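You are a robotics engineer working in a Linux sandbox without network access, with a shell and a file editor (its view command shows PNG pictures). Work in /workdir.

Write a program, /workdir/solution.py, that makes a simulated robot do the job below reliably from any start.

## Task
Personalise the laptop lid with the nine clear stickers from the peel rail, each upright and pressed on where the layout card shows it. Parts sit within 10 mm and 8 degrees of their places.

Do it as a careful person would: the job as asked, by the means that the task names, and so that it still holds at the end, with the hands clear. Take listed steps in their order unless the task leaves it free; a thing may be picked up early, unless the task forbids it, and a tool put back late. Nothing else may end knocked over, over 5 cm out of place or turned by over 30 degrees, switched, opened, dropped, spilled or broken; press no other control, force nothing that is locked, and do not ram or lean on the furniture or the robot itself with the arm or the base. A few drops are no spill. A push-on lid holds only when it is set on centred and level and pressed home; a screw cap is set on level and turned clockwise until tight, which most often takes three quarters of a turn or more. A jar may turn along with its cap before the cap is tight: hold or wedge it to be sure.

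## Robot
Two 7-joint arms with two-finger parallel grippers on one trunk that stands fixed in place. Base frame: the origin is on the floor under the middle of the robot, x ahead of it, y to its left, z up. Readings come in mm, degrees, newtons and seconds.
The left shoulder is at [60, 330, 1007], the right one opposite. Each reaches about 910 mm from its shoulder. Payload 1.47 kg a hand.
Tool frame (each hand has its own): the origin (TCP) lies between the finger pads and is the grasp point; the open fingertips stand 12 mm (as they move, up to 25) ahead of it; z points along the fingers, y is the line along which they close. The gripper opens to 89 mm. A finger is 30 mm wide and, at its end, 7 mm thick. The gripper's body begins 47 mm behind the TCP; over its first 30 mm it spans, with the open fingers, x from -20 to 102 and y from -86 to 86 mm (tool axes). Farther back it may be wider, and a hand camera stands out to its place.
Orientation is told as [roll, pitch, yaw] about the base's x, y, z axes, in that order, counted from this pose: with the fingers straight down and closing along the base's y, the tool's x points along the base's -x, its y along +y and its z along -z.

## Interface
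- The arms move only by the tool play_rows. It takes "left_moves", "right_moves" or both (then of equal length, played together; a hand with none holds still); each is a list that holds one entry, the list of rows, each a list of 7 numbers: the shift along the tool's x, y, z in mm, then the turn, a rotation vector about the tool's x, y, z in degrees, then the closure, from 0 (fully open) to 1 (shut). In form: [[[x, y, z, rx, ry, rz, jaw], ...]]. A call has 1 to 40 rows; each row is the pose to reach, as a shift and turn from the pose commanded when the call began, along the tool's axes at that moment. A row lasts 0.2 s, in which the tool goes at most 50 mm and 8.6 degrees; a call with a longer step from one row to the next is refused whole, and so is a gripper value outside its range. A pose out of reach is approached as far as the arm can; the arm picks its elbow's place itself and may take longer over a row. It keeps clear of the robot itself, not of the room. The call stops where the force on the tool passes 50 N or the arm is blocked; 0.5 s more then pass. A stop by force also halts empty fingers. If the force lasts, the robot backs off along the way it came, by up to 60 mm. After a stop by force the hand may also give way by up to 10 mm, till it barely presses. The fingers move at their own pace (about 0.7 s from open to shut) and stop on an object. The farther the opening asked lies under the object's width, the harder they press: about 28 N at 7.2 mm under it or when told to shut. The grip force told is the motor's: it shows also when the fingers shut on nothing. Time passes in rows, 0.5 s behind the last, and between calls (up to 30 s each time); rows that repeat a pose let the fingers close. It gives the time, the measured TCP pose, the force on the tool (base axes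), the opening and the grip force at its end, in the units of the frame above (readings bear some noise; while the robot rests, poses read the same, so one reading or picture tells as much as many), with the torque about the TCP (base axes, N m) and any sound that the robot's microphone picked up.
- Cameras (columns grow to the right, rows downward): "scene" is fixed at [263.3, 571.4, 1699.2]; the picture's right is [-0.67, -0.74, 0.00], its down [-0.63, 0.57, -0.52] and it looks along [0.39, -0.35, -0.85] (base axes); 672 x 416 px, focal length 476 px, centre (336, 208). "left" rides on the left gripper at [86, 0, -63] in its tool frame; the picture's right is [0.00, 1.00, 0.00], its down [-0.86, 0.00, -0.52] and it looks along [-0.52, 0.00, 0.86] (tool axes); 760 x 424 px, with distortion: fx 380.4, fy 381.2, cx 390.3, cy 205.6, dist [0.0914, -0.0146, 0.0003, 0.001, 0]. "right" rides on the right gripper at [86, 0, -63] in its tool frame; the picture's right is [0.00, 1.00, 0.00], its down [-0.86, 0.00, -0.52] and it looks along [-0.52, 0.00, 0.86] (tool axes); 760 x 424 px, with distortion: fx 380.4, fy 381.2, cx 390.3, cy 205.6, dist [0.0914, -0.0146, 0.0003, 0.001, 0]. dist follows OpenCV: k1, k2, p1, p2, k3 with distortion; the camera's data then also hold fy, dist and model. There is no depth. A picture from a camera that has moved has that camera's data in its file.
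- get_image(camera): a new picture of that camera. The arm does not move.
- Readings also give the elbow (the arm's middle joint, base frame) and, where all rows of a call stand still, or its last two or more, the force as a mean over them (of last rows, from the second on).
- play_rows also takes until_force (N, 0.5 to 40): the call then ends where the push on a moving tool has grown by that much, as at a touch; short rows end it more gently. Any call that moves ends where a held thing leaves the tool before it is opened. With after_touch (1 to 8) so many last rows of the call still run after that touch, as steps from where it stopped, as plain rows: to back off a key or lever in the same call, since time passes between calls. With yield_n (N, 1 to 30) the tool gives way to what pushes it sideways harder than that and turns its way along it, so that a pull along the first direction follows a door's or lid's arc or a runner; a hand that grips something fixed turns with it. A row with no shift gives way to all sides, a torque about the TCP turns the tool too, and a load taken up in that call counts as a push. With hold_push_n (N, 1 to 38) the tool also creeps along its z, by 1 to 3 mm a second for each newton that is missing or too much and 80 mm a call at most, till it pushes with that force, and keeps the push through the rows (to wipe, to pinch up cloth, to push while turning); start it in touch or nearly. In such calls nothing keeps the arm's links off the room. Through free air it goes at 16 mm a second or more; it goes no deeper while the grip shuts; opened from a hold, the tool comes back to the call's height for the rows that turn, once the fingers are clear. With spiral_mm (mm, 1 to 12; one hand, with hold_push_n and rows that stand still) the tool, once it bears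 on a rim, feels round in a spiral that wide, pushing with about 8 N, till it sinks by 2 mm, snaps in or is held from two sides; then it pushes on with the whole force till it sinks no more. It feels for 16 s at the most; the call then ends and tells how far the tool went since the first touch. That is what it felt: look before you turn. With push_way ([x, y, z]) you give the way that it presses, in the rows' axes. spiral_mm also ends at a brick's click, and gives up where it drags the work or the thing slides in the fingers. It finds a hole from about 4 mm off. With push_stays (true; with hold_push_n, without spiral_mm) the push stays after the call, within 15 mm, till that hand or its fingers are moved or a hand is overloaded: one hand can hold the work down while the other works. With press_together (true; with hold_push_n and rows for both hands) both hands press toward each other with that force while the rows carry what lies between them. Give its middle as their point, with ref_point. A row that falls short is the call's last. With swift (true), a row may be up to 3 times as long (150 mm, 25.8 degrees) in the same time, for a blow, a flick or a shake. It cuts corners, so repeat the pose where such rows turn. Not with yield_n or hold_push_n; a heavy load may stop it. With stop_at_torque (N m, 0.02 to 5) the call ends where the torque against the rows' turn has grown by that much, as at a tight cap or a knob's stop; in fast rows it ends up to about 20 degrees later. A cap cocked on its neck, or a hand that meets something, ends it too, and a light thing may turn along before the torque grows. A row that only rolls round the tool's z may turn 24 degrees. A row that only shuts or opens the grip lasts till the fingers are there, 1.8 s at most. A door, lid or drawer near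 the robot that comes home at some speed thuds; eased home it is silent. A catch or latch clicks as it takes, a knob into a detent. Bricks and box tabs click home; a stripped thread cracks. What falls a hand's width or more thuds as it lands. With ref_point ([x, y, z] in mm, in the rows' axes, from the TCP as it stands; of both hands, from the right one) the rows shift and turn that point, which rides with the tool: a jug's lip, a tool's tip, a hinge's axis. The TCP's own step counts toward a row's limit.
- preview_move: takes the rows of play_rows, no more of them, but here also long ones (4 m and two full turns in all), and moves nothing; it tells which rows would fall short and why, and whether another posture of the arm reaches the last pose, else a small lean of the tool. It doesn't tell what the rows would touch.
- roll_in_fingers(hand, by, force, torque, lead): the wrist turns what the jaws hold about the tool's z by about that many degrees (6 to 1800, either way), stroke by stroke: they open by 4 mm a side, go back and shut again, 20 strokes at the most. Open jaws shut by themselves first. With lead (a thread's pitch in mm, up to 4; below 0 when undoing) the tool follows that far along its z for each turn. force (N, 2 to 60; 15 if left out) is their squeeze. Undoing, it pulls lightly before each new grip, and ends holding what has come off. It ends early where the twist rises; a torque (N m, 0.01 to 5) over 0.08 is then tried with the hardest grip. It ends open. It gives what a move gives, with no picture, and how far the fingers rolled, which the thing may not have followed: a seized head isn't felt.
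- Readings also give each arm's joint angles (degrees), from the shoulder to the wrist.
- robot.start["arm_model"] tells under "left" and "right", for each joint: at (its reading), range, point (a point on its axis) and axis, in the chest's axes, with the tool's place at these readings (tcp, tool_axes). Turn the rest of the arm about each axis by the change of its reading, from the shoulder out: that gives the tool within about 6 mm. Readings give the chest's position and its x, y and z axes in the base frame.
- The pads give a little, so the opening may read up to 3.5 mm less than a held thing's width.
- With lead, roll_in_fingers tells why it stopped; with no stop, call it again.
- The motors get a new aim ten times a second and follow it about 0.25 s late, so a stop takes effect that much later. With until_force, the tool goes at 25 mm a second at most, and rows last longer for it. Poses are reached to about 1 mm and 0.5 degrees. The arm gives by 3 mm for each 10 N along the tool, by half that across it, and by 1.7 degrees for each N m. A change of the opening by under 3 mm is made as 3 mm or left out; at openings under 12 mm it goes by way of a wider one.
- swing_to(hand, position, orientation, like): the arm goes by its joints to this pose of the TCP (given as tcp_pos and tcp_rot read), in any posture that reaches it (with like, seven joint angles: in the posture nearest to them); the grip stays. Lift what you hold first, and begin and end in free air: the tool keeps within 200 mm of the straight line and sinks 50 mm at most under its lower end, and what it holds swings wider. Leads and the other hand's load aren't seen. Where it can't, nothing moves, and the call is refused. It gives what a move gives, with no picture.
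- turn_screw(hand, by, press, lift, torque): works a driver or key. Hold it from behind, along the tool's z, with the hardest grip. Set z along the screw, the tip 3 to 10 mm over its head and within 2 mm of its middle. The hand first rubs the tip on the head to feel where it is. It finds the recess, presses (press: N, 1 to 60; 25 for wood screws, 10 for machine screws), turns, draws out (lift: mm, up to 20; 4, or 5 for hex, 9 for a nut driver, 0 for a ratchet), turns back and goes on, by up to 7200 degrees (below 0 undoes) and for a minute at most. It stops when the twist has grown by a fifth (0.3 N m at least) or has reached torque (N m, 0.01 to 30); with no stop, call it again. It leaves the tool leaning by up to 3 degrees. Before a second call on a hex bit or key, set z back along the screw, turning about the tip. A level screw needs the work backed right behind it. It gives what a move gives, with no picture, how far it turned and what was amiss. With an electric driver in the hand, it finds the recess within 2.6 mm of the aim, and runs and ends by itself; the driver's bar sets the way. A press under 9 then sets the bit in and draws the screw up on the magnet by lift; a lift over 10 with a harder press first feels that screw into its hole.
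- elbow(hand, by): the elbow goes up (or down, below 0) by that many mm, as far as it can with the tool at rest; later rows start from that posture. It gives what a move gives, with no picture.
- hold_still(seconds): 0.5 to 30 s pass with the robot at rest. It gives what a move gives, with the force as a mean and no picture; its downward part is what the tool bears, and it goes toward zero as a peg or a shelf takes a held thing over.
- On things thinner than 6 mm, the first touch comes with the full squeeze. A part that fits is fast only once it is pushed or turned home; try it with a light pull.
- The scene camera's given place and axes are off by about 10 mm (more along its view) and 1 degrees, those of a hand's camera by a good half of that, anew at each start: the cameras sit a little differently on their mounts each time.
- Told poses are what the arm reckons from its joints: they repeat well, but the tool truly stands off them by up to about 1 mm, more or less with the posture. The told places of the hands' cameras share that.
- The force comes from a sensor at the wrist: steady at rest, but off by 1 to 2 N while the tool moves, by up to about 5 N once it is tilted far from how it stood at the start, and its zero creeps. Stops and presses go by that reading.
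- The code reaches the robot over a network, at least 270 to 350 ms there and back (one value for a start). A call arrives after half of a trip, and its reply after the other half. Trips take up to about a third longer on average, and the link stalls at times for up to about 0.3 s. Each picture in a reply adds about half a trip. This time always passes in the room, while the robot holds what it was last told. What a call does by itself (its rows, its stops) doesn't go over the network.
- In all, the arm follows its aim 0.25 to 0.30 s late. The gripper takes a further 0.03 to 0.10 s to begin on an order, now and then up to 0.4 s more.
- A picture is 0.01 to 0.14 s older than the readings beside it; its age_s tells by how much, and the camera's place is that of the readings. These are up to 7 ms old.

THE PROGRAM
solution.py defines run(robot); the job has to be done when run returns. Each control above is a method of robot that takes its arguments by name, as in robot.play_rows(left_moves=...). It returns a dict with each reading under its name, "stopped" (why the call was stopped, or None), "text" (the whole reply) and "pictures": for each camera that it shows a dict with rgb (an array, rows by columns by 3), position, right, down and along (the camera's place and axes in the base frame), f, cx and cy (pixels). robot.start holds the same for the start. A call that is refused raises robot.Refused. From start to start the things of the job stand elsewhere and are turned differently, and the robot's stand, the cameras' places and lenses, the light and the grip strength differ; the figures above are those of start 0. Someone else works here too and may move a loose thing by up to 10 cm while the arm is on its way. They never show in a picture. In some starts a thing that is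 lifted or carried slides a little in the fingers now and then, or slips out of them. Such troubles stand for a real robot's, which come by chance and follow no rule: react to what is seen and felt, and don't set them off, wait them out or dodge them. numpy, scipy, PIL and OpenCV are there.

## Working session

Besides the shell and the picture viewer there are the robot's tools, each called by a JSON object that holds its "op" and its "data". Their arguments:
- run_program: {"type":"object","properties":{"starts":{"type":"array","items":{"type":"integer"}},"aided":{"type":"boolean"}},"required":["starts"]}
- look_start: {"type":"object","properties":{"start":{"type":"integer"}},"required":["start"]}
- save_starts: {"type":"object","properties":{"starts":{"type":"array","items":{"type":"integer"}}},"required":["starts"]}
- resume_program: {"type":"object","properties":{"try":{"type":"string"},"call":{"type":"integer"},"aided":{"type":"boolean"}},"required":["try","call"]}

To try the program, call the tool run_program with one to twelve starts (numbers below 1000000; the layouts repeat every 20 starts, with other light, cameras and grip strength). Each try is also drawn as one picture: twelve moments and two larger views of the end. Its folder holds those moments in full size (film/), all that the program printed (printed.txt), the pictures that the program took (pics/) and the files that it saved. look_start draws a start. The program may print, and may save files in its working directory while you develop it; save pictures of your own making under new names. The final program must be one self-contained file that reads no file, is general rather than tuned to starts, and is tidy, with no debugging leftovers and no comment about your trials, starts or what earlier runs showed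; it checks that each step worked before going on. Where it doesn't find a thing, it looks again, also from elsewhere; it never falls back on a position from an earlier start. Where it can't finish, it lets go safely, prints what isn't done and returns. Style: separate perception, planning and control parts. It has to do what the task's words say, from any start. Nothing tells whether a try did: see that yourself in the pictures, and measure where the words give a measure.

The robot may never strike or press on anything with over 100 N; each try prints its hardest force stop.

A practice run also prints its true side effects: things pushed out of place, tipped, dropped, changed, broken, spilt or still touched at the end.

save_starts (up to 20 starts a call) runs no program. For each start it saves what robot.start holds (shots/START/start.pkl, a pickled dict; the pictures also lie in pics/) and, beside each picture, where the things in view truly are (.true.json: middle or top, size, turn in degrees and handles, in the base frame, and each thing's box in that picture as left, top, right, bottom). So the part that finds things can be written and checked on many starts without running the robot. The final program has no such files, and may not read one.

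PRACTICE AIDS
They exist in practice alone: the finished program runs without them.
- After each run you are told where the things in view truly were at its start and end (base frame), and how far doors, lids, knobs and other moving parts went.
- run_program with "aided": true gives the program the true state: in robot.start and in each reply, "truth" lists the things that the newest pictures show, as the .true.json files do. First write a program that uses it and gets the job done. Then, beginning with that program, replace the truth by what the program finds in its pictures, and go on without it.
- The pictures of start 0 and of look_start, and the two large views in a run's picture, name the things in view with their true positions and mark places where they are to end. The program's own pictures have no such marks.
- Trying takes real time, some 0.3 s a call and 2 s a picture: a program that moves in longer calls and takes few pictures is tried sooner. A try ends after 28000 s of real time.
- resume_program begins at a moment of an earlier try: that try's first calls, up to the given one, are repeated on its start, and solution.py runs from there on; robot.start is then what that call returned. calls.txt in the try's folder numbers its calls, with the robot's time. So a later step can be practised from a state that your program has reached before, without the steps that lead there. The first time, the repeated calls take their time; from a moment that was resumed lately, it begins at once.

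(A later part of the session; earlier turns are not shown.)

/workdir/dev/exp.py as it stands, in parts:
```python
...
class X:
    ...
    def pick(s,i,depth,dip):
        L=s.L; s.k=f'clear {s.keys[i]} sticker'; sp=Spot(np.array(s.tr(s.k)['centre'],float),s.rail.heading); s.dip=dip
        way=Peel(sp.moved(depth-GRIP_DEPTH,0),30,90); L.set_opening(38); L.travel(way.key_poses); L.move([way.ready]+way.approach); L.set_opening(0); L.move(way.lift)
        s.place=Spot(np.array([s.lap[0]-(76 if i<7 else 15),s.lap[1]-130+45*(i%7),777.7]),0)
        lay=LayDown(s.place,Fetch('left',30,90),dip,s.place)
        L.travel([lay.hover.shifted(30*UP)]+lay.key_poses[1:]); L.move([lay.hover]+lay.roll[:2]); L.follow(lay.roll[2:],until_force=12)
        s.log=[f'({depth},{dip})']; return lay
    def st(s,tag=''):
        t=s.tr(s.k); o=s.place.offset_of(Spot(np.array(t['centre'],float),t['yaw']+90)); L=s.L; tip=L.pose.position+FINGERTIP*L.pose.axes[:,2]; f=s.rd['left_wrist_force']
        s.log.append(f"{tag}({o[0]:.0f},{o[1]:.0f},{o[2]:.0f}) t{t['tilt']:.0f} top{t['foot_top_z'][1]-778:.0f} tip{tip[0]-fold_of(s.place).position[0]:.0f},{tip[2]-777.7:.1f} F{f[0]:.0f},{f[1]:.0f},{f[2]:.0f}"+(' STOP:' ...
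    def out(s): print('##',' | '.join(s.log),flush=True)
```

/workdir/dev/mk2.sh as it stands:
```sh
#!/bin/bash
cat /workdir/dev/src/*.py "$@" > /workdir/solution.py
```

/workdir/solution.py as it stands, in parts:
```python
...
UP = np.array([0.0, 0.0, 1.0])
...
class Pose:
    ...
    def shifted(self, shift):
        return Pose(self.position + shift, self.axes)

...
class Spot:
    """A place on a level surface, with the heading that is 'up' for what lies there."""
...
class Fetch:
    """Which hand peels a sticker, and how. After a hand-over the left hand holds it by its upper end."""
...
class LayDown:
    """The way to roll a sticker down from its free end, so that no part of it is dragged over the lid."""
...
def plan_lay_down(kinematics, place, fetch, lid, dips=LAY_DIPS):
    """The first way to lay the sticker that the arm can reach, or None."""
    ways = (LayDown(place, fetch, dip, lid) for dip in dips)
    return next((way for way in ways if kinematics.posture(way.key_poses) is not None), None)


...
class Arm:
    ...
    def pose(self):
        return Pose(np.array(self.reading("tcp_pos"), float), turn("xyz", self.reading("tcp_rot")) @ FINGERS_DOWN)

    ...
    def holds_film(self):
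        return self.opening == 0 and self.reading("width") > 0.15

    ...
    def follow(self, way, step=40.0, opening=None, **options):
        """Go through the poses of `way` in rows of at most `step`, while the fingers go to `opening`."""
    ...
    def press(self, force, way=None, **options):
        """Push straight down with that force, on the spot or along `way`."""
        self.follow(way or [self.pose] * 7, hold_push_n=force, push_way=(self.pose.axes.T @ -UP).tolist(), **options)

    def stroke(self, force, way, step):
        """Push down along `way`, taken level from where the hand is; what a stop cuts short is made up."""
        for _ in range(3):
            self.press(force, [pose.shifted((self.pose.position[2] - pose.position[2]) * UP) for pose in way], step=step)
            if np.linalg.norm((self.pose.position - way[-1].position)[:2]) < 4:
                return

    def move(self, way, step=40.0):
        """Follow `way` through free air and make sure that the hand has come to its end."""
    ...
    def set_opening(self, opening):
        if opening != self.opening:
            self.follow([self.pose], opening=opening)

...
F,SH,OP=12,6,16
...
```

```bash
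cd /workdir/runs; grep -h '^##' 025_start8/printed.txt; ls 025_start8/pics; cat ../dev/mont.py
```

```text
## start clear sun sticker d 0.0 tilt 0 [777.0, 792.0] tip 0.0 1.2 F [-0.1, -0.3, 6.5] w 16.0 dip 91.3 562.5 
## [  8.7  49.6   1.1  70.6  -0.4  61.  -80.3]
## press clear sun sticker d 5.0 tilt 0 [777.0, 795.0] tip 2.2 0.4 F [0.9, 0.5, 11.6] w 0.4 dip 91.1 565.8 
## open clear sun sticker d 7.0 tilt 0 [777.0, 792.0] tip 6.4 0.6 F [-2.5, 0.1, 11.7] w 16.4 dip 91.4 567.9 
## wipe clear sun sticker d 4.0 tilt 0 [777.0, 778.0] tip -23.0 1.2 F [4.6, 0.2, 7.2] w 16.8 dip 90.8 571.4 
## end clear sun sticker d 4.0 tilt 0 [777.0, 778.0] tip -32.9 17.7 F [0.1, -0.1, 0.3] w 16.0 dip 91.8 573.7 
304_left.json
304_left.png
306_left.json
306_left.png
308_left.json
308_left.png
310_left.json
310_left.png
312_left.json
312_left.png
import sys,cv2,numpy as np,glob,os
d=sorted(glob.glob('/workdir/runs/*'))[-1] if sys.argv[1]=='-' else glob.glob('/workdir/runs/'+sys.argv[1]+'*')[0]
mode=sys.argv[2]; names=sys.argv[3:]
ims=[]
for n in names:
    im=cv2.imread(f'{d}/{n}.png')
    if mode=='cw': im=cv2.resize(cv2.rotate(im,cv2.ROTATE_90_CLOCKWISE)[200:560,0:330],None,fx=1.5,fy=1.5,interpolation=cv2.INTER_CUBIC)
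    elif mode=='ccw': im=cv2.resize(cv2.rotate(im,cv2.ROTATE_90_COUNTERCLOCKWISE)[200:560,94:],None,fx=1.5,fy=1.5,interpolation=cv2.INTER_CUBIC)
    elif mode=='flip': im=im[::-1,::-1].copy()
    im=np.ascontiguousarray(im)
    cv2.putText(im,n,(5,20),0,.7,(0,255,255),2); ims.append(im)
nc=3 if mode in('cw','ccw') else 2
H=max(i.shape[0] for i in ims);W=max(i.shape[1] for i in ims)
ims=[cv2.copyMakeBorder(i,0,H-i.shape[0],0,W-i.shape[1],0) for i in ims]
while len(ims)%nc: ims.append(np.zeros_like(ims[0]))
cv2.imwrite('/workdir/viz/a.png',np.vstack([np.hstack(ims[i:i+nc]) for i in range(0,len(ims),nc)]))
```

{"op": "resume_program", "data": {"try": "023_start8", "call": 258, "aided": true}}

```text
start 8: the program ran to its end; ended at 570 s after 9 calls; force stops 0; side effects: none; picture: runs/026_start8/film.png
truly, at the start (base frame, mm): laptop middle [645.0, 335.0, 753.0], turned 90.0 degrees; clear letter n sticker middle [483.0, 64.0, 810.0], turned -90.0 degrees; clear sun sticker middle [483.0, 14.0, 810.0], turned -90.0 degrees; clear letter d sticker middle [483.0, -36.0, 810.0], turned -90.0 degrees; clear letter r sticker middle [483.0, -86.0, 810.0], turned -90.0 degrees; clear fir sticker middle [482.0, -136.0, 810.0], turned -90.0 degrees; clear letter e sticker middle [482.0, -186.0, 810.0], turned -90.0 degrees; clear letter o sticker middle [482.0, -236.0, 810.0], turned -90.0 degrees; clear mountain sticker middle [482.0, -286.0, 810.0], turned -90.0 degrees; clear letter i sticker middle [482.0, -336.0, 810.0], turned -90.0 degrees; sticker peel rail middle [520.0, -136.0, 775.0], turned -90.0 degrees; laptop lid middle [646.0, 335.0, 772.0], turned to -0.0 degrees (shut 0.0, open 100.0); motorbike sticker middle [666.0,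 357.0, 778.0], turned -81.0 degrees
truly, at the end (base frame, mm): laptop middle [645.0, 335.0, 753.0], turned 90.0 degrees; clear letter n sticker middle [482.0, 64.0, 810.0], turned -90.0 degrees; clear sun sticker middle [725.0, 219.0, 778.0], turned -90.0 degrees; clear letter d sticker middle [566.0, 378.0, 778.0], turned -90.0 degrees; clear letter r sticker middle [566.0, 461.0, 778.0], turned -90.0 degrees; clear fir sticker middle [676.0, 469.0, 778.0], turned -90.0 degrees; clear letter e sticker middle [567.0, 334.0, 778.0], turned -90.0 degrees; clear letter o sticker middle [566.0, 252.0, 778.0], turned -90.0 degrees; clear mountain sticker middle [651.0, 218.0, 778.0], turned -90.0 degrees; clear letter i sticker middle [565.0, 419.0, 778.0], turned -90.0 degrees; laptop lid middle [646.0, 335.0, 772.0], turned to -0.0 degrees (shut 0.0, open 100.0); motorbike sticker middle [666.0, 357.0, 778.0], turned -81.0 degrees; backing paper scrap middle [861.0, 257.0, 740.0], its own corners [[813.0, 249.0, 740.0], [833.0, 227.0, 740.0], [866.0, 221.0, 740.0], [877.0, 299.0, 740.0]], 100% lying open; printer paper flap middle [890.0, 176.0, 763.0], turned to 90.0 degrees (shut 0.0, open 90.0); printer tray extension middle [894.0, 194.0, 766.0], slid to 0.0 (shut 0.0, open 82.0); layout card middle [869.0, 441.0, 829.0], turned -92.0 degrees
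truly, parts that move: laptop lid turns from 0 (shut) to 100 (open) degrees: -0 at the start, -0 to -0 on the way, -0 at the end; printer power button slides from 0 (shut) to 2 (open) mm: -0 at the start, -0 to -0 on the way, -0 at the end; printer tray extension slides from 0 (shut) to 82 (open) mm: 0 at the start, 0 to 0 on the way, 0 at the end; printer paper flap turns from 0 (shut) to 90 (open) degrees: 90 at the start, 90 to 90 on the way, 90 at the end; printer copy button slides from 0 (shut) to 2 (open) mm: -0 at the start, -0 to -0 on the way, -0 at the end; printer scan button slides from 0 (shut) to 2 (open) mm: -0 at the start, -0 to -0 on the way, -0 at the end
```

```bash
cd /workdir/runs; grep -h '^##' 026_start8/printed.txt; cd ../dev; python3 mont.py 026 cw $(ls ../runs/026_start8/pics | grep png | head -3 | sed 's/.png//; s/^/pics\//')
```

```text
## start clear sun sticker d 0.0 tilt 4 [777.0, 796.0] tip 0.0 5.7 F [0.0, -0.1, 0.2] w 0.4 dip 92.1 558.4 
## [  8.9  48.3   1.   72.1  -0.4  61.7 -80.2]
## press clear sun sticker d 1.0 tilt 0 [778.0, 795.0] tip 1.0 4.5 F [-5.4, 0.0, 11.0] w 0.4 dip 91.8 561.3 
## open clear sun sticker d 5.0 tilt 0 [777.0, 792.0] tip 7.9 1.2 F [-0.6, 0.0, 6.2] w 16.0 dip 91.3 563.4 
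## wipe clear sun sticker d 2.0 tilt 0 [777.0, 778.0] tip -23.5 1.2 F [4.1, 0.2, 7.2] w 16.4 dip 92.0 567.1 
## end clear sun sticker d 2.0 tilt 0 [777.0, 778.0] tip -32.8 17.8 F [-0.2, 0.2, 0.0] w 16.0 dip 93.0 569.2 
```

```bash
cd /workdir/dev; sed -i 's/^F,SH,OP=.*/F,SH,OP=12,0,16/' e15.py; ./mk2.sh e15.py
```

```text
(no output)
```

View /workdir/viz/a.png

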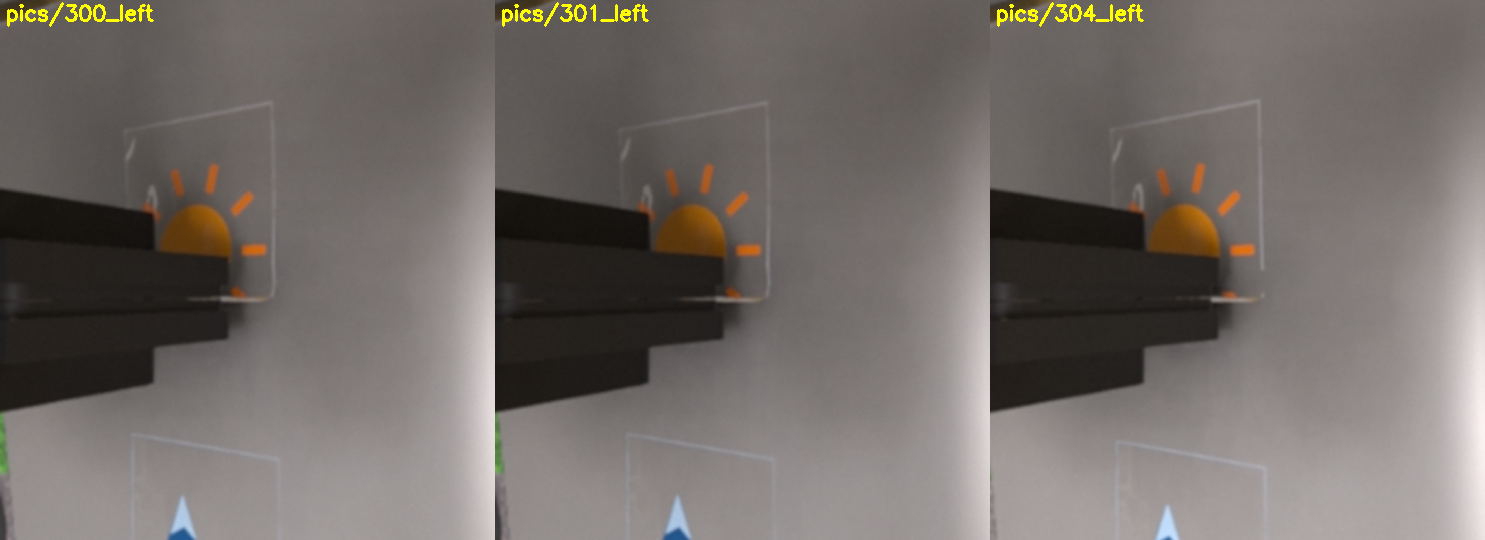

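{"op": "resume_program", "data": {"try": "023_start8", "call": 258, "aided": true}}

```text
start 8: the program ran to its end; ended at 570 s after 9 calls; force stops 0; side effects: none; picture: runs/027_start8/film.png
truly, at the start (base frame, mm): laptop middle [645.0, 335.0, 753.0], turned 90.0 degrees; clear letter n sticker middle [483.0, 64.0, 810.0], turned -90.0 degrees; clear sun sticker middle [483.0, 14.0, 810.0], turned -90.0 degrees; clear letter d sticker middle [483.0, -36.0, 810.0], turned -90.0 degrees; clear letter r sticker middle [483.0, -86.0, 810.0], turned -90.0 degrees; clear fir sticker middle [482.0, -136.0, 810.0], turned -90.0 degrees; clear letter e sticker middle [482.0, -186.0, 810.0], turned -90.0 degrees; clear letter o sticker middle [482.0, -236.0, 810.0], turned -90.0 degrees; clear mountain sticker middle [482.0, -286.0, 810.0], turned -90.0 degrees; clear letter i sticker middle [482.0, -336.0, 810.0], turned -90.0 degrees; sticker peel rail middle [520.0, -136.0, 775.0], turned -90.0 degrees; laptop lid middle [646.0, 335.0, 772.0], turned to -0.0 degrees (shut 0.0, open 100.0); motorbike sticker middle [666.0, 357.0, 778.0], turned -81.0 degrees
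truly, at the end (base frame, mm): laptop middle [645.0, 335.0, 753.0], turned 90.0 degrees; clear letter n sticker middle [482.0, 64.0, 810.0], turned -90.0 degrees; clear sun sticker middle [715.0, 219.0, 778.0], turned -90.0 degrees; clear letter d sticker middle [566.0, 378.0, 778.0], turned -90.0 degrees; clear letter r sticker middle [566.0, 461.0, 778.0], turned -90.0 degrees; clear fir sticker middle [676.0, 469.0, 778.0], turned -90.0 degrees; clear letter e sticker middle [567.0, 334.0, 778.0], turned -90.0 degrees; clear letter o sticker middle [566.0, 252.0, 778.0], turned -90.0 degrees; clear mountain sticker middle [651.0, 218.0, 778.0], turned -90.0 degrees; clear letter i sticker middle [565.0, 419.0, 778.0], turned -90.0 degrees; laptop lid middle [646.0, 335.0, 772.0], turned to -0.0 degrees (shut 0.0, open 100.0); motorbike sticker middle [666.0, 357.0, 778.0], turned -81.0 degrees; backing paper scrap middle [861.0, 257.0, 740.0], its own corners [[813.0, 249.0, 740.0], [833.0, 227.0, 740.0], [866.0, 221.0, 740.0], [877.0, 299.0, 740.0]], 100% lying open; printer paper flap middle [890.0, 176.0, 763.0], turned to 90.0 degrees (shut 0.0, open 90.0); printer tray extension middle [894.0, 194.0, 766.0], slid to 0.0 (shut 0.0, open 82.0); layout card middle [869.0, 441.0, 829.0], turned -92.0 degrees
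truly, parts that move: laptop lid turns from 0 (shut) to 100 (open) degrees: -0 at the start, -0 to -0 on the way, -0 at the end; printer paper flap turns from 0 (shut) to 90 (open) degrees: 90 at the start, 90 to 90 on the way, 90 at the end; printer tray extension slides from 0 (shut) to 82 (open) mm: 0 at the start, 0 to 0 on the way, 0 at the end
```

```bash
cd /workdir/runs; grep -h '^##' 027_start8/printed.txt
```

```text
## start clear sun sticker d 0.0 tilt 4 [777.0, 796.0] tip 0.0 5.7 F [0.0, -0.1, 0.2] w 0.4 dip 92.1 558.4 
## [  8.9  48.3   1.   72.1  -0.4  61.7 -80.2]
## press clear sun sticker d 1.0 tilt 0 [778.0, 795.0] tip 1.2 4.5 F [-5.4, 0.0, 11.0] w 0.4 dip 91.8 561.3 
## open clear sun sticker d -2.0 tilt 0 [777.0, 794.0] tip 3.0 0.7 F [-0.1, -0.3, 7.9] w 16.0 dip 91.1 564.0 
## wipe clear sun sticker d -8.0 tilt 0 [777.0, 778.0] tip -23.1 1.5 F [4.8, 0.4, 7.7] w 16.8 dip 91.6 567.3 
## end clear sun sticker d -8.0 tilt 0 [777.0, 778.0] tip -33.1 17.4 F [-0.1, -0.3, -0.3] w 16.0 dip 92.8 569.4 
```

```bash
cd /workdir/dev; python3 - <<'EOF'
import re
s=open('exp.py').read()
s=s.replace("""        s.place=Spot(np.array([s.lap[0]-(76 if i<7 else 15),s.lap[1]-130+45*(i%7),777.7]),0)
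        lay=LayDown(s.place,Fetch('left',30,90),dip,s.place)
""","""        for back in (0,20,40,60,80):
            s.place=Spot(np.array([s.lap[0]+(-76,-5,70)[i%3]-back*(i%3>0),s.lap[1]+(-125,-80,125)[i//3]+(45*(i%3==2) if back and i//3==1 else 0)*1,777.7]),0)
            lay=plan_lay_down(L.kinematics,s.place,Fetch('left',30,90),s.place,(dip,92,88))
            if lay is not None: break
        dip=round(np.degrees(np.arccos(lay.down.axes[0,2])))
""")
open('exp.py','w').write(s)
EOF
cat > e16.py <<'EOF'
SETS={-111:(12,0),-110:(18,0),-136:(12,0),-150:(18,0),-144:(12,-3),-146:(15,0)}
def run(robot):
    x=X(robot); L=x.L; F,SH=SETS[x.id]; print('## set',F,SH,x.lap)
    for i,(depth,dip) in enumerate(((13.5,95),(11,95),(16,95),(17,100),(9,92),(12.5,92),(15,92),(17.5,95),(10,100))):
      try:
        lay=x.pick(i,depth,dip)
        L.press(F); x.st()
        L.press(F,[L.pose.shifted(SH*lay.ahead)]*5,opening=16); x.st('open')
        L.stroke(8,[lay.down.shifted(-26*lay.ahead)],3); stop=x.rd['stopped']
        L.follow([L.pose.shifted(24*UP-5*lay.ahead)],step=8); L.set_opening(0); x.st('end'); x.log.append(str(stop or '')[:40]); x.out()
        if L.holds_film(): print('## HELD'); break
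        L.move([lay.hover.shifted(30*UP)])
      except Exception as e: print('##',repr(e)); break
    print('\n'*3000)
EOF
./mk2.sh exp.py e16.py; python3 -c "import ast;ast.parse(open('/workdir/solution.py').read())"
```

```text
(no output)
```

{"op": "run_program", "data": {"starts": [0,5,8,12,17,11], "aided": true}}

```text
start 0: the program ran to its end; ended at 297 s after 129 calls; force stops 0; side effects: none; picture: runs/028_start0/film.png
truly, at the start (base frame, mm): laptop middle [645.0, 335.0, 753.0], turned 90.0 degrees; clear letter n sticker middle [603.0, 90.0, 810.0], turned -93.0 degrees; clear sun sticker middle [600.0, 41.0, 810.0], turned -93.0 degrees; clear letter d sticker middle [597.0, -9.0, 810.0], turned -93.0 degrees; clear letter r sticker middle [594.0, -59.0, 810.0], turned -93.0 degrees; clear fir sticker middle [591.0, -109.0, 810.0], turned -93.0 degrees; clear letter e sticker middle [588.0, -159.0, 810.0], turned -93.0 degrees; clear letter o sticker middle [585.0, -209.0, 810.0], turned -93.0 degrees; clear mountain sticker middle [582.0, -259.0, 810.0], turned -93.0 degrees; clear letter i sticker middle [579.0, -309.0, 810.0], turned -93.0 degrees; sticker peel rail middle [628.0, -111.0, 775.0], turned -93.0 degrees
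truly, at the end (base frame, mm): laptop middle [643.0, 333.0, 753.0], turned 91.0 degrees; clear letter n sticker middle [571.0, 207.0, 778.0], turned -89.0 degrees; clear sun sticker middle [641.0, 208.0, 778.0], turned -89.0 degrees; clear letter d sticker middle [714.0, 207.0, 778.0], turned -92.0 degrees; clear letter r sticker middle [569.0, 255.0, 778.0], turned -90.0 degrees; clear fir sticker middle [644.0, 255.0, 778.0], turned -90.0 degrees; clear letter e sticker middle [716.0, 255.0, 778.0], turned -90.0 degrees; clear letter o sticker middle [570.0, 461.0, 778.0], turned -89.0 degrees; clear mountain sticker middle [641.0, 461.0, 778.0], turned -90.0 degrees; clear letter i sticker middle [716.0, 459.0, 778.0], turned -90.0 degrees; motorbike sticker middle [663.0, 356.0, 778.0], turned -80.0 degrees; layout card middle [905.0, 442.0, 829.0], turned -89.0 degrees; laptop lid middle [644.0, 333.0, 772.0], turned to -0.0 degrees (shut 0.0, open 100.0); backing paper scrap middle [861.0, 257.0, 740.0], its own corners [[813.0, 249.0, 740.0], [833.0, 227.0, 740.0], [866.0, 221.0, 740.0], [877.0, 299.0, 740.0]], 100% lying open; printer tray extension middle [894.0, 194.0, 766.0], slid to 0.0 (shut 0.0, open 82.0); printer paper flap middle [890.0, 176.0, 763.0], turned to 90.0 degrees (shut 0.0, open 90.0)
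truly, parts that move: printer power button slides from 0 (shut) to 2 (open) mm: -0 at the start, -0 to -0 on the way, -0 at the end; laptop lid turns from 0 (shut) to 100 (open) degrees: -0 at the start, -0 to -0 on the way, -0 at the end; printer copy button slides from 0 (shut) to 2 (open) mm: -0 at the start, -0 to -0 on the way, -0 at the end; printer scan button slides from 0 (shut) to 2 (open) mm: -0 at the start, -0 to -0 on the way, -0 at the end; printer paper flap turns from 0 (shut) to 90 (open) degrees: 90 at the start, 90 to 90 on the way, 90 at the end; printer tray extension slides from 0 (shut) to 82 (open) mm: 0 at the start, 0 to 0 on the way, 0 at the end; printer test button slides from 0 (shut) to 2 (open) mm: -0 at the start, -0 to -0 on the way, -0 at the end

start 5: the program ran to its end; ended at 298 s after 130 calls; force stops 3, the hardest at 50 N; side effects: none; picture: runs/028_start5/film.png
truly, at the start (base frame, mm): laptop middle [645.0, 335.0, 753.0], turned 90.0 degrees; clear letter n sticker middle [616.0, 93.0, 810.0], turned -105.0 degrees; clear sun sticker middle [603.0, 45.0, 810.0], turned -105.0 degrees; clear letter d sticker middle [590.0, -4.0, 810.0], turned -105.0 degrees; clear letter r sticker middle [578.0, -52.0, 810.0], turned -105.0 degrees; clear fir sticker middle [565.0, -100.0, 810.0], turned -105.0 degrees; clear letter e sticker middle [552.0, -149.0, 810.0], turned -105.0 degrees; clear letter o sticker middle [539.0, -197.0, 810.0], turned -105.0 degrees; clear mountain sticker middle [526.0, -245.0, 810.0], turned -105.0 degrees; clear letter i sticker middle [513.0, -293.0, 810.0], turned -105.0 degrees; sticker peel rail middle [601.0, -110.0, 775.0], turned -105.0 degrees; laptop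 lid middle [646.0, 335.0, 772.0], turned to -0.0 degrees (shut 0.0, open 100.0); motorbike sticker middle [666.0, 357.0, 778.0], turned -81.0 degrees
truly, at the end (base frame, mm): laptop middle [645.0, 335.0, 753.0], turned 90.0 degrees; clear letter n sticker middle [570.0, 209.0, 778.0], turned -90.0 degrees; clear sun sticker middle [642.0, 210.0, 778.0], turned -90.0 degrees; clear letter d sticker middle [718.0, 211.0, 778.0], turned -90.0 degrees; clear letter r sticker middle [569.0, 255.0, 778.0], turned -90.0 degrees; clear fir sticker middle [641.0, 256.0, 778.0], turned -90.0 degrees; clear letter e sticker middle [716.0, 255.0, 778.0], turned -90.0 degrees; clear letter o sticker middle [571.0, 459.0, 778.0], turned -90.0 degrees; clear mountain sticker middle [646.0, 461.0, 778.0], turned -90.0 degrees; clear letter i sticker middle [717.0, 458.0, 778.0], turned -89.0 degrees; motorbike sticker middle [666.0, 357.0, 778.0], turned -81.0 degrees; layout card middle [891.0, 440.0, 829.0], turned -92.0 degrees; laptop lid middle [646.0, 335.0, 772.0], turned to -0.0 degrees (shut 0.0, open 100.0); backing paper scrap middle [861.0, 257.0, 740.0], its own corners [[813.0, 249.0, 740.0], [833.0, 227.0, 740.0], [866.0, 221.0, 740.0], [877.0, 299.0, 740.0]], 100% lying open; printer tray extension middle [894.0, 194.0, 766.0], slid to 0.0 (shut 0.0, open 82.0); printer paper flap middle [890.0, 176.0, 763.0], turned to 90.0 degrees (shut 0.0, open 90.0)
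truly, parts that move: laptop lid turns from 0 (shut) to 100 (open) degrees: -0 at the start, -0 to -0 on the way, -0 at the end; printer paper flap turns from 0 (shut) to 90 (open) degrees: 90 at the start, 90 to 90 on the way, 90 at the end; printer tray extension slides from 0 (shut) to 82 (open) mm: 0 at the start, 0 to 0 on the way, 0 at the end

start 8: the program ran to its end; ended at 200 s after 89 calls; force stops 0; side effects: none; picture: runs/028_start8/film.png
truly, at the start (base frame, mm): laptop middle [645.0, 335.0, 753.0], turned 90.0 degrees; clear letter n sticker middle [483.0, 64.0, 810.0], turned -90.0 degrees; clear sun sticker middle [483.0, 14.0, 810.0], turned -90.0 degrees; clear letter d sticker middle [483.0, -36.0, 810.0], turned -90.0 degrees; clear letter r sticker middle [483.0, -86.0, 810.0], turned -90.0 degrees; clear fir sticker middle [482.0, -136.0, 810.0], turned -90.0 degrees; clear letter e sticker middle [482.0, -186.0, 810.0], turned -90.0 degrees; clear letter o sticker middle [482.0, -236.0, 810.0], turned -90.0 degrees; clear mountain sticker middle [482.0, -286.0, 810.0], turned -90.0 degrees; clear letter i sticker middle [482.0, -336.0, 810.0], turned -90.0 degrees; sticker peel rail middle [520.0, -136.0, 775.0], turned -90.0 degrees; laptop lid middle [646.0, 335.0, 772.0], turned to -0.0 degrees (shut 0.0, open 100.0); motorbike sticker middle [666.0, 357.0, 778.0], turned -81.0 degrees
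truly, at the end (base frame, mm): laptop middle [645.0, 335.0, 753.0], turned 90.0 degrees; clear letter n sticker middle [570.0, 210.0, 778.0], turned -90.0 degrees; clear sun sticker middle [641.0, 211.0, 778.0], turned -90.0 degrees; clear letter d sticker middle [716.0, 211.0, 778.0], turned -90.0 degrees; clear letter r sticker middle [570.0, 256.0, 778.0], turned -91.0 degrees; clear fir sticker middle [642.0, 256.0, 778.0], turned -90.0 degrees; clear letter e sticker middle [717.0, 255.0, 778.0], turned -90.0 degrees; clear mountain sticker middle [482.0, -286.0, 810.0], turned -90.0 degrees; clear letter i sticker middle [482.0, -336.0, 810.0], turned -90.0 degrees; motorbike sticker middle [666.0, 357.0, 778.0], turned -81.0 degrees; laptop lid middle [646.0, 335.0, 772.0], turned to -0.0 degrees (shut 0.0, open 100.0); backing paper scrap middle [861.0, 257.0, 740.0], its own corners [[813.0, 249.0, 740.0], [833.0, 227.0, 740.0], [866.0, 221.0, 740.0], [877.0, 299.0, 740.0]], 100% lying open; printer tray extension middle [894.0, 194.0, 766.0], slid to 0.0 (shut 0.0, open 82.0); printer paper flap middle [890.0, 176.0, 763.0], turned to 90.0 degrees (shut 0.0, open 90.0); layout card middle [869.0, 441.0, 829.0], turned -92.0 degrees; printer paper guide middle [1025.0, 160.0, 777.0], slid to 0.0 (shut 0.0, open 108.0)
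truly, parts that move: laptop lid turns from 0 (shut) to 100 (open) degrees: -0 at the start, -0 to -0 on the way, -0 at the end; printer power button slides from 0 (shut) to 2 (open) mm: -0 at the start, -0 to -0 on the way, -0 at the end; printer copy button slides from 0 (shut) to 2 (open) mm: -0 at the start, -0 to -0 on the way, -0 at the end; printer scan button slides from 0 (shut) to 2 (open) mm: -0 at the start, -0 to -0 on the way, -0 at the end; printer paper flap turns from 0 (shut) to 90 (open) degrees: 90 at the start, 90 to 90 on the way, 90 at the end; printer tray extension slides from 0 (shut) to 82 (open) mm: 0 at the start, 0 to 0 on the way, 0 at the end; printer paper guide slides from 0 (shut) to 108 (open) mm: 0 at the start, 0 to 0 on the way, 0 at the end

start 12: the program ran to its end; ended at 275 s after 118 calls; force stops 0; side effects: none; picture: runs/028_start12/film.png
truly, at the start (base frame, mm): laptop middle [645.0, 285.0, 753.0], turned 90.0 degrees; clear letter n sticker middle [620.0, 54.0, 810.0], turned -102.0 degrees; clear sun sticker middle [610.0, 5.0, 810.0], turned -102.0 degrees; clear letter d sticker middle [600.0, -44.0, 810.0], turned -102.0 degrees; clear letter r sticker middle [590.0, -93.0, 810.0], turned -102.0 degrees; clear fir sticker middle [580.0, -142.0, 810.0], turned -102.0 degrees; clear letter e sticker middle [570.0, -191.0, 810.0], turned -102.0 degrees; clear letter o sticker middle [560.0, -240.0, 810.0], turned -102.0 degrees; clear mountain sticker middle [550.0, -289.0, 810.0], turned -102.0 degrees; clear letter i sticker middle [540.0, -338.0, 810.0], turned -102.0 degrees; sticker peel rail middle [616.0, -150.0, 775.0], turned -102.0 degrees; laptop lid middle [646.0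, 285.0, 772.0], turned to -0.0 degrees (shut 0.0, open 100.0); motorbike sticker middle [666.0, 307.0, 778.0], turned -81.0 degrees
truly, at the end (base frame, mm): laptop middle [645.0, 285.0, 753.0], turned 90.0 degrees; clear letter n sticker middle [570.0, 161.0, 778.0], turned -90.0 degrees; clear sun sticker middle [642.0, 160.0, 778.0], turned -90.0 degrees; clear letter d sticker middle [718.0, 160.0, 778.0], turned -90.0 degrees; clear letter r sticker middle [571.0, 204.0, 778.0], turned -90.0 degrees; clear fir sticker middle [641.0, 205.0, 778.0], turned -90.0 degrees; clear letter e sticker middle [717.0, 204.0, 778.0], turned -90.0 degrees; clear letter o sticker middle [572.0, 410.0, 778.0], turned -90.0 degrees; clear mountain sticker middle [641.0, 410.0, 778.0], turned -90.0 degrees; clear letter i sticker middle [539.0, -338.0, 810.0], turned -102.0 degrees; motorbike sticker middle [666.0, 307.0, 778.0], turned -81.0 degrees; laptop lid middle [646.0, 285.0, 772.0], turned to -0.0 degrees (shut 0.0, open 100.0); layout card middle [890.0, 390.0, 829.0], turned -90.0 degrees; backing paper scrap middle [861.0, 207.0, 740.0], its own corners [[813.0, 199.0, 740.0], [833.0, 177.0, 740.0], [866.0, 171.0, 740.0], [877.0, 249.0, 740.0]], 100% lying open; printer tray extension middle [894.0, 144.0, 766.0], slid to 0.0 (shut 0.0, open 82.0); printer paper flap middle [890.0, 126.0, 763.0], turned to 90.0 degrees (shut 0.0, open 90.0)
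truly, parts that move: laptop lid turns from 0 (shut) to 100 (open) degrees: -0 at the start, -0 to -0 on the way, -0 at the end; printer copy button slides from 0 (shut) to 2 (open) mm: -0 at the start, -0 to -0 on the way, -0 at the end; printer test button slides from 0 (shut) to 2 (open) mm: -0 at the start, -0 to -0 on the way, -0 at the end; printer paper flap turns from 0 (shut) to 90 (open) degrees: 90 at the start, 90 to 90 on the way, 90 at the end; printer stop button slides from 0 (shut) to 2 (open) mm: -0 at the start, -0 to -0 on the way, -0 at the end; printer tray extension slides from 0 (shut) to 82 (open) mm: 0 at the start, 0 to 0 on the way, 0 at the end

start 17: the program ran to its end; ended at 238 s after 103 calls; force stops 0; side effects: none; picture: runs/028_start17/film.png
truly, at the start (base frame, mm): laptop middle [645.0, 335.0, 753.0], turned 90.0 degrees; clear letter n sticker middle [559.0, 60.0, 810.0], turned -99.0 degrees; clear sun sticker middle [551.0, 10.0, 810.0], turned -99.0 degrees; clear letter d sticker middle [543.0, -39.0, 810.0], turned -99.0 degrees; clear letter r sticker middle [536.0, -89.0, 810.0], turned -99.0 degrees; clear fir sticker middle [528.0, -138.0, 810.0], turned -99.0 degrees; clear letter e sticker middle [520.0, -187.0, 810.0], turned -99.0 degrees; clear letter o sticker middle [512.0, -237.0, 810.0], turned -99.0 degrees; clear mountain sticker middle [504.0, -286.0, 810.0], turned -99.0 degrees; clear letter i sticker middle [497.0, -336.0, 810.0], turned -99.0 degrees; sticker peel rail middle [565.0, -144.0, 775.0], turned -99.0 degrees; laptop lid middle [646.0, 335.0, 772.0], turned to -0.0 degrees (shut 0.0, open 100.0); motorbike sticker middle [666.0, 357.0, 778.0], turned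 -81.0 degrees
truly, at the end (base frame, mm): laptop middle [645.0, 335.0, 753.0], turned 90.0 degrees; clear letter n sticker middle [569.0, 211.0, 778.0], turned -90.0 degrees; clear sun sticker middle [641.0, 211.0, 778.0], turned -90.0 degrees; clear letter d sticker middle [716.0, 211.0, 778.0], turned -91.0 degrees; clear letter r sticker middle [570.0, 257.0, 778.0], turned -91.0 degrees; clear fir sticker middle [641.0, 256.0, 778.0], turned -91.0 degrees; clear letter e sticker middle [716.0, 255.0, 778.0], turned -91.0 degrees; clear letter o sticker middle [571.0, 461.0, 778.0], turned -91.0 degrees; motorbike sticker middle [665.0, 357.0, 778.0], turned -81.0 degrees; laptop lid middle [646.0, 335.0, 772.0], turned to -0.0 degrees (shut 0.0, open 100.0); layout card middle [890.0, 440.0, 829.0], turned -90.0 degrees; backing paper scrap middle [861.0, 257.0, 740.0], its own corners [[813.0, 249.0, 740.0], [833.0, 227.0, 740.0], [866.0, 221.0, 740.0], [877.0, 299.0, 740.0]], 100% lying open; printer tray extension middle [894.0, 194.0, 766.0], slid to 0.0 (shut 0.0, open 82.0); printer paper flap middle [890.0, 176.0, 763.0], turned to 90.0 degrees (shut 0.0, open 90.0)
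truly, parts that move: laptop lid turns from 0 (shut) to 100 (open) degrees: -0 at the start, -0 to -0 on the way, -0 at the end; printer paper flap turns from 0 (shut) to 90 (open) degrees: 90 at the start, 90 to 90 on the way, 90 at the end; printer tray extension slides from 0 (shut) to 82 (open) mm: 0 at the start, 0 to 0 on the way, 0 at the end

start 11: the program ran to its end; ended at 194 s after 86 calls; force stops 0; side effects: none; picture: runs/028_start11/film.png
truly, at the start (base frame, mm): laptop middle [645.0, 335.0, 753.0], turned 90.0 degrees; clear letter n sticker middle [519.0, 51.0, 810.0], turned -85.0 degrees; clear sun sticker middle [523.0, 1.0, 810.0], turned -85.0 degrees; clear letter d sticker middle [527.0, -49.0, 810.0], turned -85.0 degrees; clear letter r sticker middle [531.0, -99.0, 810.0], turned -85.0 degrees; clear fir sticker middle [535.0, -149.0, 810.0], turned -85.0 degrees; clear letter e sticker middle [539.0, -199.0, 810.0], turned -85.0 degrees; clear letter o sticker middle [543.0, -248.0, 810.0], turned -85.0 degrees; clear mountain sticker middle [548.0, -298.0, 810.0], turned -85.0 degrees; clear letter i sticker middle [552.0, -348.0, 810.0], turned -85.0 degrees; sticker peel rail middle [573.0, -146.0, 775.0], turned -85.0 degrees; laptop lid middle [646.0, 335.0, 772.0], turned to -0.0 degrees (shut 0.0, open 100.0); motorbike sticker middle [666.0, 358.0, 778.0], turned -81.0 degrees; backing of the hello sticker middle [772.0, -160.0, 740.0], turned -77.0 degrees; clear hello sticker middle [774.0, -169.0, 740.0], turned -77.0 degrees
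truly, at the end (base frame, mm): laptop middle [645.0, 335.0, 753.0], turned 90.0 degrees; clear letter n sticker middle [570.0, 211.0, 778.0], turned -90.0 degrees; clear sun sticker middle [642.0, 211.0, 778.0], turned -91.0 degrees; clear letter d sticker middle [719.0, 211.0, 778.0], turned -90.0 degrees; clear letter r sticker middle [571.0, 256.0, 778.0], turned -90.0 degrees; clear fir sticker middle [641.0, 256.0, 778.0], turned -90.0 degrees; clear letter e sticker middle [720.0, 255.0, 778.0], turned -90.0 degrees; clear letter o sticker middle [543.0, -249.0, 810.0], turned -85.0 degrees; clear mountain sticker middle [547.0, -298.0, 810.0], turned -85.0 degrees; motorbike sticker middle [665.0, 357.0, 778.0], turned -81.0 degrees; laptop lid middle [646.0, 335.0, 772.0], turned to -0.0 degrees (shut 0.0, open 100.0); backing paper scrap middle [861.0, 257.0, 740.0], its own corners [[813.0, 250.0, 740.0], [833.0, 227.0, 740.0], [866.0, 221.0, 740.0], [877.0, 299.0, 740.0]], 100% lying open; printer tray extension middle [894.0, 194.0, 766.0], slid to 0.0 (shut 0.0, open 82.0); printer paper flap middle [890.0, 176.0, 763.0], turned to 90.0 degrees (shut 0.0, open 90.0); layout card middle [890.0, 440.0, 829.0], turned -90.0 degrees; printer paper guide middle [1025.0, 160.0, 777.0], slid to 0.0 (shut 0.0, open 108.0)
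truly, parts that move: laptop lid turns from 0 (shut) to 100 (open) degrees: -0 at the start, -0 to -0 on the way, -0 at the end; printer paper flap turns from 0 (shut) to 90 (open) degrees: 90 at the start, 90 to 90 on the way, 90 at the end; printer tray extension slides from 0 (shut) to 82 (open) mm: 0 at the start, 0 to 0 on the way, 0 at the end; printer paper guide slides from 0 (shut) to 108 (open) mm: 0 at the start, 0 to 0 on the way, 0 at the end
```

```bash
cd /workdir/runs; for r in 028_*; do grep '^##' $r/printed.txt | sed -E 's/ t0 / /g; s/top0 .* \|/|/' | cut -c1-170; done
```

```text
## set 12 0 [645. 335. 753.]
## (13.5,95) | (9,1,0) top17 tip1,4.6 F-4,0,11 | open(8,1,0) top17 tip6,0.8 F2,1,10 | end(1,1,0) | 
## (11,95) | (9,0,0) top17 tip1,6.1 F-6,1,11 | open(8,0,0) top17 tip5,0.8 F2,1,10 | end(0,0,0) | 
## (16,92) | (8,-3,-2) top17 tip-0,3.1 F-5,1,12 | open(6,-3,-2) top17 tip3,0.4 F1,1,10 | end(-1,-3,-2) | 
## (17,100) | (9,0,0) top17 tip0,0.7 F-5,1,11 | open(8,0,0) top17 tip2,-1.1 F-3,1,13 | end(0,0,0) | 
## (9,92) | (9,0,0) top17 tip1,7.4 F-4,1,12 | open(7,0,0) top13 tip1,1.1 F-6,1,12 | end(4,0,0) | 
## (12.5,92) | (10,0,0) top17 tip2,5.3 F-5,0,12 | open(7,0,0) top17 tip4,0.3 F0,1,10 | end(1,0,0) | 
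## (15,92) | (9,1,0) top17 tip1,3.6 F-6,-1,13 | open(8,1,1) top17 tip5,0.4 F1,-1,12 | end(1,1,1) | 
## (17.5,95) | (9,1,0) top17 tip1,1.2 F-4,-1,12 | open(7,1,0) top16 tip2,-0.1 F-2,-0,13 | end(1,1,0) | 
## (10,92) | (9,-1,0) top17 tip1,7.8 F-4,-0,12 | open(7,-1,0) top16 tip3,0.3 F0,0,10 | end(1,-1,0) | 
## set 15 0 [645. 335. 753.]
## (13.5,95) | (9,1,0) top17 tip0,3.0 F-8,2,15 | open(9,1,0) top17 tip6,0.2 F3,1,13 | end(1,1,0) | 
## (11,95) | (10,1,-1) top17 tip2,5.2 F-6,3,14 | open(10,1,-1) top17 tip7,-0.1 F2,1,12 | end(2,1,-1) | 
## (16,92) | (10,1,0) top17 tip1,0.9 F-8,1,14 | open(9,1,0) top16 tip4,0.0 F-2,0,15 | end(4,1,0) | 
## (17,100) | (11,1,0) top17 tip1,2.1 F-6,0,13 | open(11,1,0) top17 tip6,-1.3 F1,1,14 | end(2,1,0) | 
## (9,92) | (9,1,0) top17 tip1,7.6 F-6,2,14 | open(7,1,0) top17 tip3,0.0 F-3,2,15 | end(1,1,0) | 
## (12.5,92) | (10,0,0) top17 tip1,4.9 F-7,1,15 | open(9,0,0) top15 tip2,0.4 F-4,1,14 | end(5,0,0) | 
## OutOfReach("a pose is out of the left arm's reach")
## set 18 0 [645. 285. 753.]
## (13.5,95) | (10,1,0) top17 tip1,2.8 F-8,3,19 | open(10,1,0) top17 tip8,-0.2 F3,2,17 | end(1,1,0) | 
## (11,95) | (10,0,0) top17 tip2,5.6 F-6,3,18 | open(10,0,0) top17 tip7,-0.0 F2,1,17 | end(2,0,0) | 
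## (16,88) | (11,0,0) top17 tip3,0.8 F-6,2,19 | open(9,0,0) top16 tip4,-0.5 F-4,1,18 | end(3,0,0) | 
## (17,100) | (10,-1,0) top17 tip1,0.9 F-7,2,17 | open(9,-1,0) top17 tip4,-1.0 F-1,1,12 | end(2,-1,0) | 
## (9,92) | (10,0,0) top17 tip2,7.8 F-6,2,16 | open(7,0,0) top16 tip3,0.3 F-4,2,18 | end(1,0,0) | 
## (12.5,92) | (10,-1,0) top17 tip2,4.9 F-8,1,17 | open(8,-1,0) top16 tip4,0.3 F-4,0,16 | end(2,-1,0) | 
## (15,92) | (11,0,0) top17 tip3,3.4 F-8,-1,19 | open(9,0,0) top17 tip6,0.2 F-2,-1,18 | end(3,0,0) | 
## (17.5,95) | (10,0,0) top17 tip1,1.0 F-7,-0,16 | open(7,0,0) top16 tip2,-0.1 F-3,-0,13 | end(1,0,0) | 
## OutOfReach("a pose is out of the left arm's reach")
## set 12 -3 [645. 335. 753.]
## (13.5,95) | (9,1,0) top17 tip0,5.5 F-6,2,12 | open(4,1,0) top15 tip-3,1.1 F-4,2,10 | end(0,1,0) | 
## (11,95) | (9,1,0) top17 tip1,6.9 F-6,1,12 | open(4,1,0) top14 tip-3,1.3 F-6,2,11 | end(1,1,0) | 
## (16,92) | (10,1,-1) top17 tip1,3.1 F-7,1,12 | open(7,1,-1) top16 tip2,0.2 F1,1,11 | end(1,1,-1) | 
## (17,100) | (9,2,-1) top17 tip0,1.6 F-6,1,13 | open(8,2,-1) top17 tip2,0.0 F3,1,9 | end(1,2,-1) | 
## (9,92) | (10,1,-1) top17 tip1,8.2 F-3,1,11 | open(5,1,-1) top14 tip-2,0.2 F-3,1,12 | end(2,1,-1) | 
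## (12.5,92) | (10,0,-1) top17 tip1,4.4 F-5,-0,11 | open(6,0,-1) top16 tip1,0.1 F1,1,10 | end(1,0,-1) | 
## (15,92) | (11,1,-1) top17 tip1,3.0 F-4,-1,10 | open(8,1,-1) top16 tip2,0.1 F1,-1,11 | end(2,1,-1) | 
## OutOfReach("a pose is out of the left arm's reach")
## set 18 0 [645. 335. 753.]
## (13.5,95) | (9,-1,0) top17 tip1,4.1 F-8,3,18 | open(9,-1,0) top17 tip7,0.1 F2,2,17 | end(1,-1,0) | 
## (11,95) | (10,0,0) top17 tip2,5.6 F-7,3,17 | open(8,0,0) top16 tip3,2.0 F-1,1,1 STOP: the force on the too | end(2,0,0) | 
## (16,92) | (11,1,0) top17 tip3,2.3 F-4,1,16 | open(8,1,0) top16 tip4,0.4 F-4,2,18 | end(3,1,0) | 
## (17,100) | (8,0,0) top17 tip-0,1.1 F-10,2,18 | open(8,0,0) top17 tip5,-1.0 F-3,2,18 | end(0,0,0) | 
## (9,92) | (10,1,0) top17 tip1,8.3 F-6,1,18 | open(7,1,0) top16 tip3,0.5 F-2,1,18 | end(1,1,0) | 
## (12.5,92) | (10,0,0) top17 tip1,4.0 F-8,2,18 | open(8,0,0) top17 tip5,0.3 F-2,2,18 | end(1,0,0) | 
## (15,92) | (10,-1,0) top17 tip2,1.0 F-7,-1,18 | open(8,-1,0) top17 tip4,0.3 F-3,-2,18 | end(2,-1,0) | 
## (17.5,95) | (5,0,0) t24 top26 tip3,10.7 F-6,-1,17 | open(9,1,0) top12 tip1,1.4 F-1,0,2 STOP: the force on the too | end(6,1,0) | 
## (10,92) | (11,-1,1) top17 tip3,6.2 F-8,-1,18 | open(7,-2,1) top16 tip3,1.7 F0,0,1 STOP: the force on the too | end(2,-2,1) | 
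## set 12 0 [645. 335. 753.]
## (13.5,95) | (10,0,0) top17 tip1,3.4 F-4,0,12 | open(8,0,0) top17 tip4,1.4 F1,-0,9 | end(1,0,0) | 
## (11,95) | (10,1,0) top17 tip1,5.4 F-3,1,11 | open(8,1,0) top17 tip4,1.5 F1,0,8 | end(1,1,0) | 
## (16,92) | (10,1,0) top17 tip1,1.5 F-5,2,12 | open(7,1,0) top16 tip3,0.6 F-2,1,12 | end(1,1,0) | 
## (17,100) | (10,1,-1) top17 tip1,1.5 F-5,-0,11 | open(9,1,-1) top17 tip3,-0.6 F-4,0,12 | end(1,1,-1) | 
## (9,92) | (11,1,0) top17 tip2,8.7 F-1,1,10 | open(7,1,0) top15 tip2,1.0 F-3,0,10 | end(2,1,0) | 
## (12.5,92) | (11,0,0) top17 tip2,4.0 F-4,0,12 | open(8,0,0) top16 tip5,0.7 F-0,-1,12 | end(2,0,0) | 
## OutOfReach("a pose is out of the left arm's reach")
```

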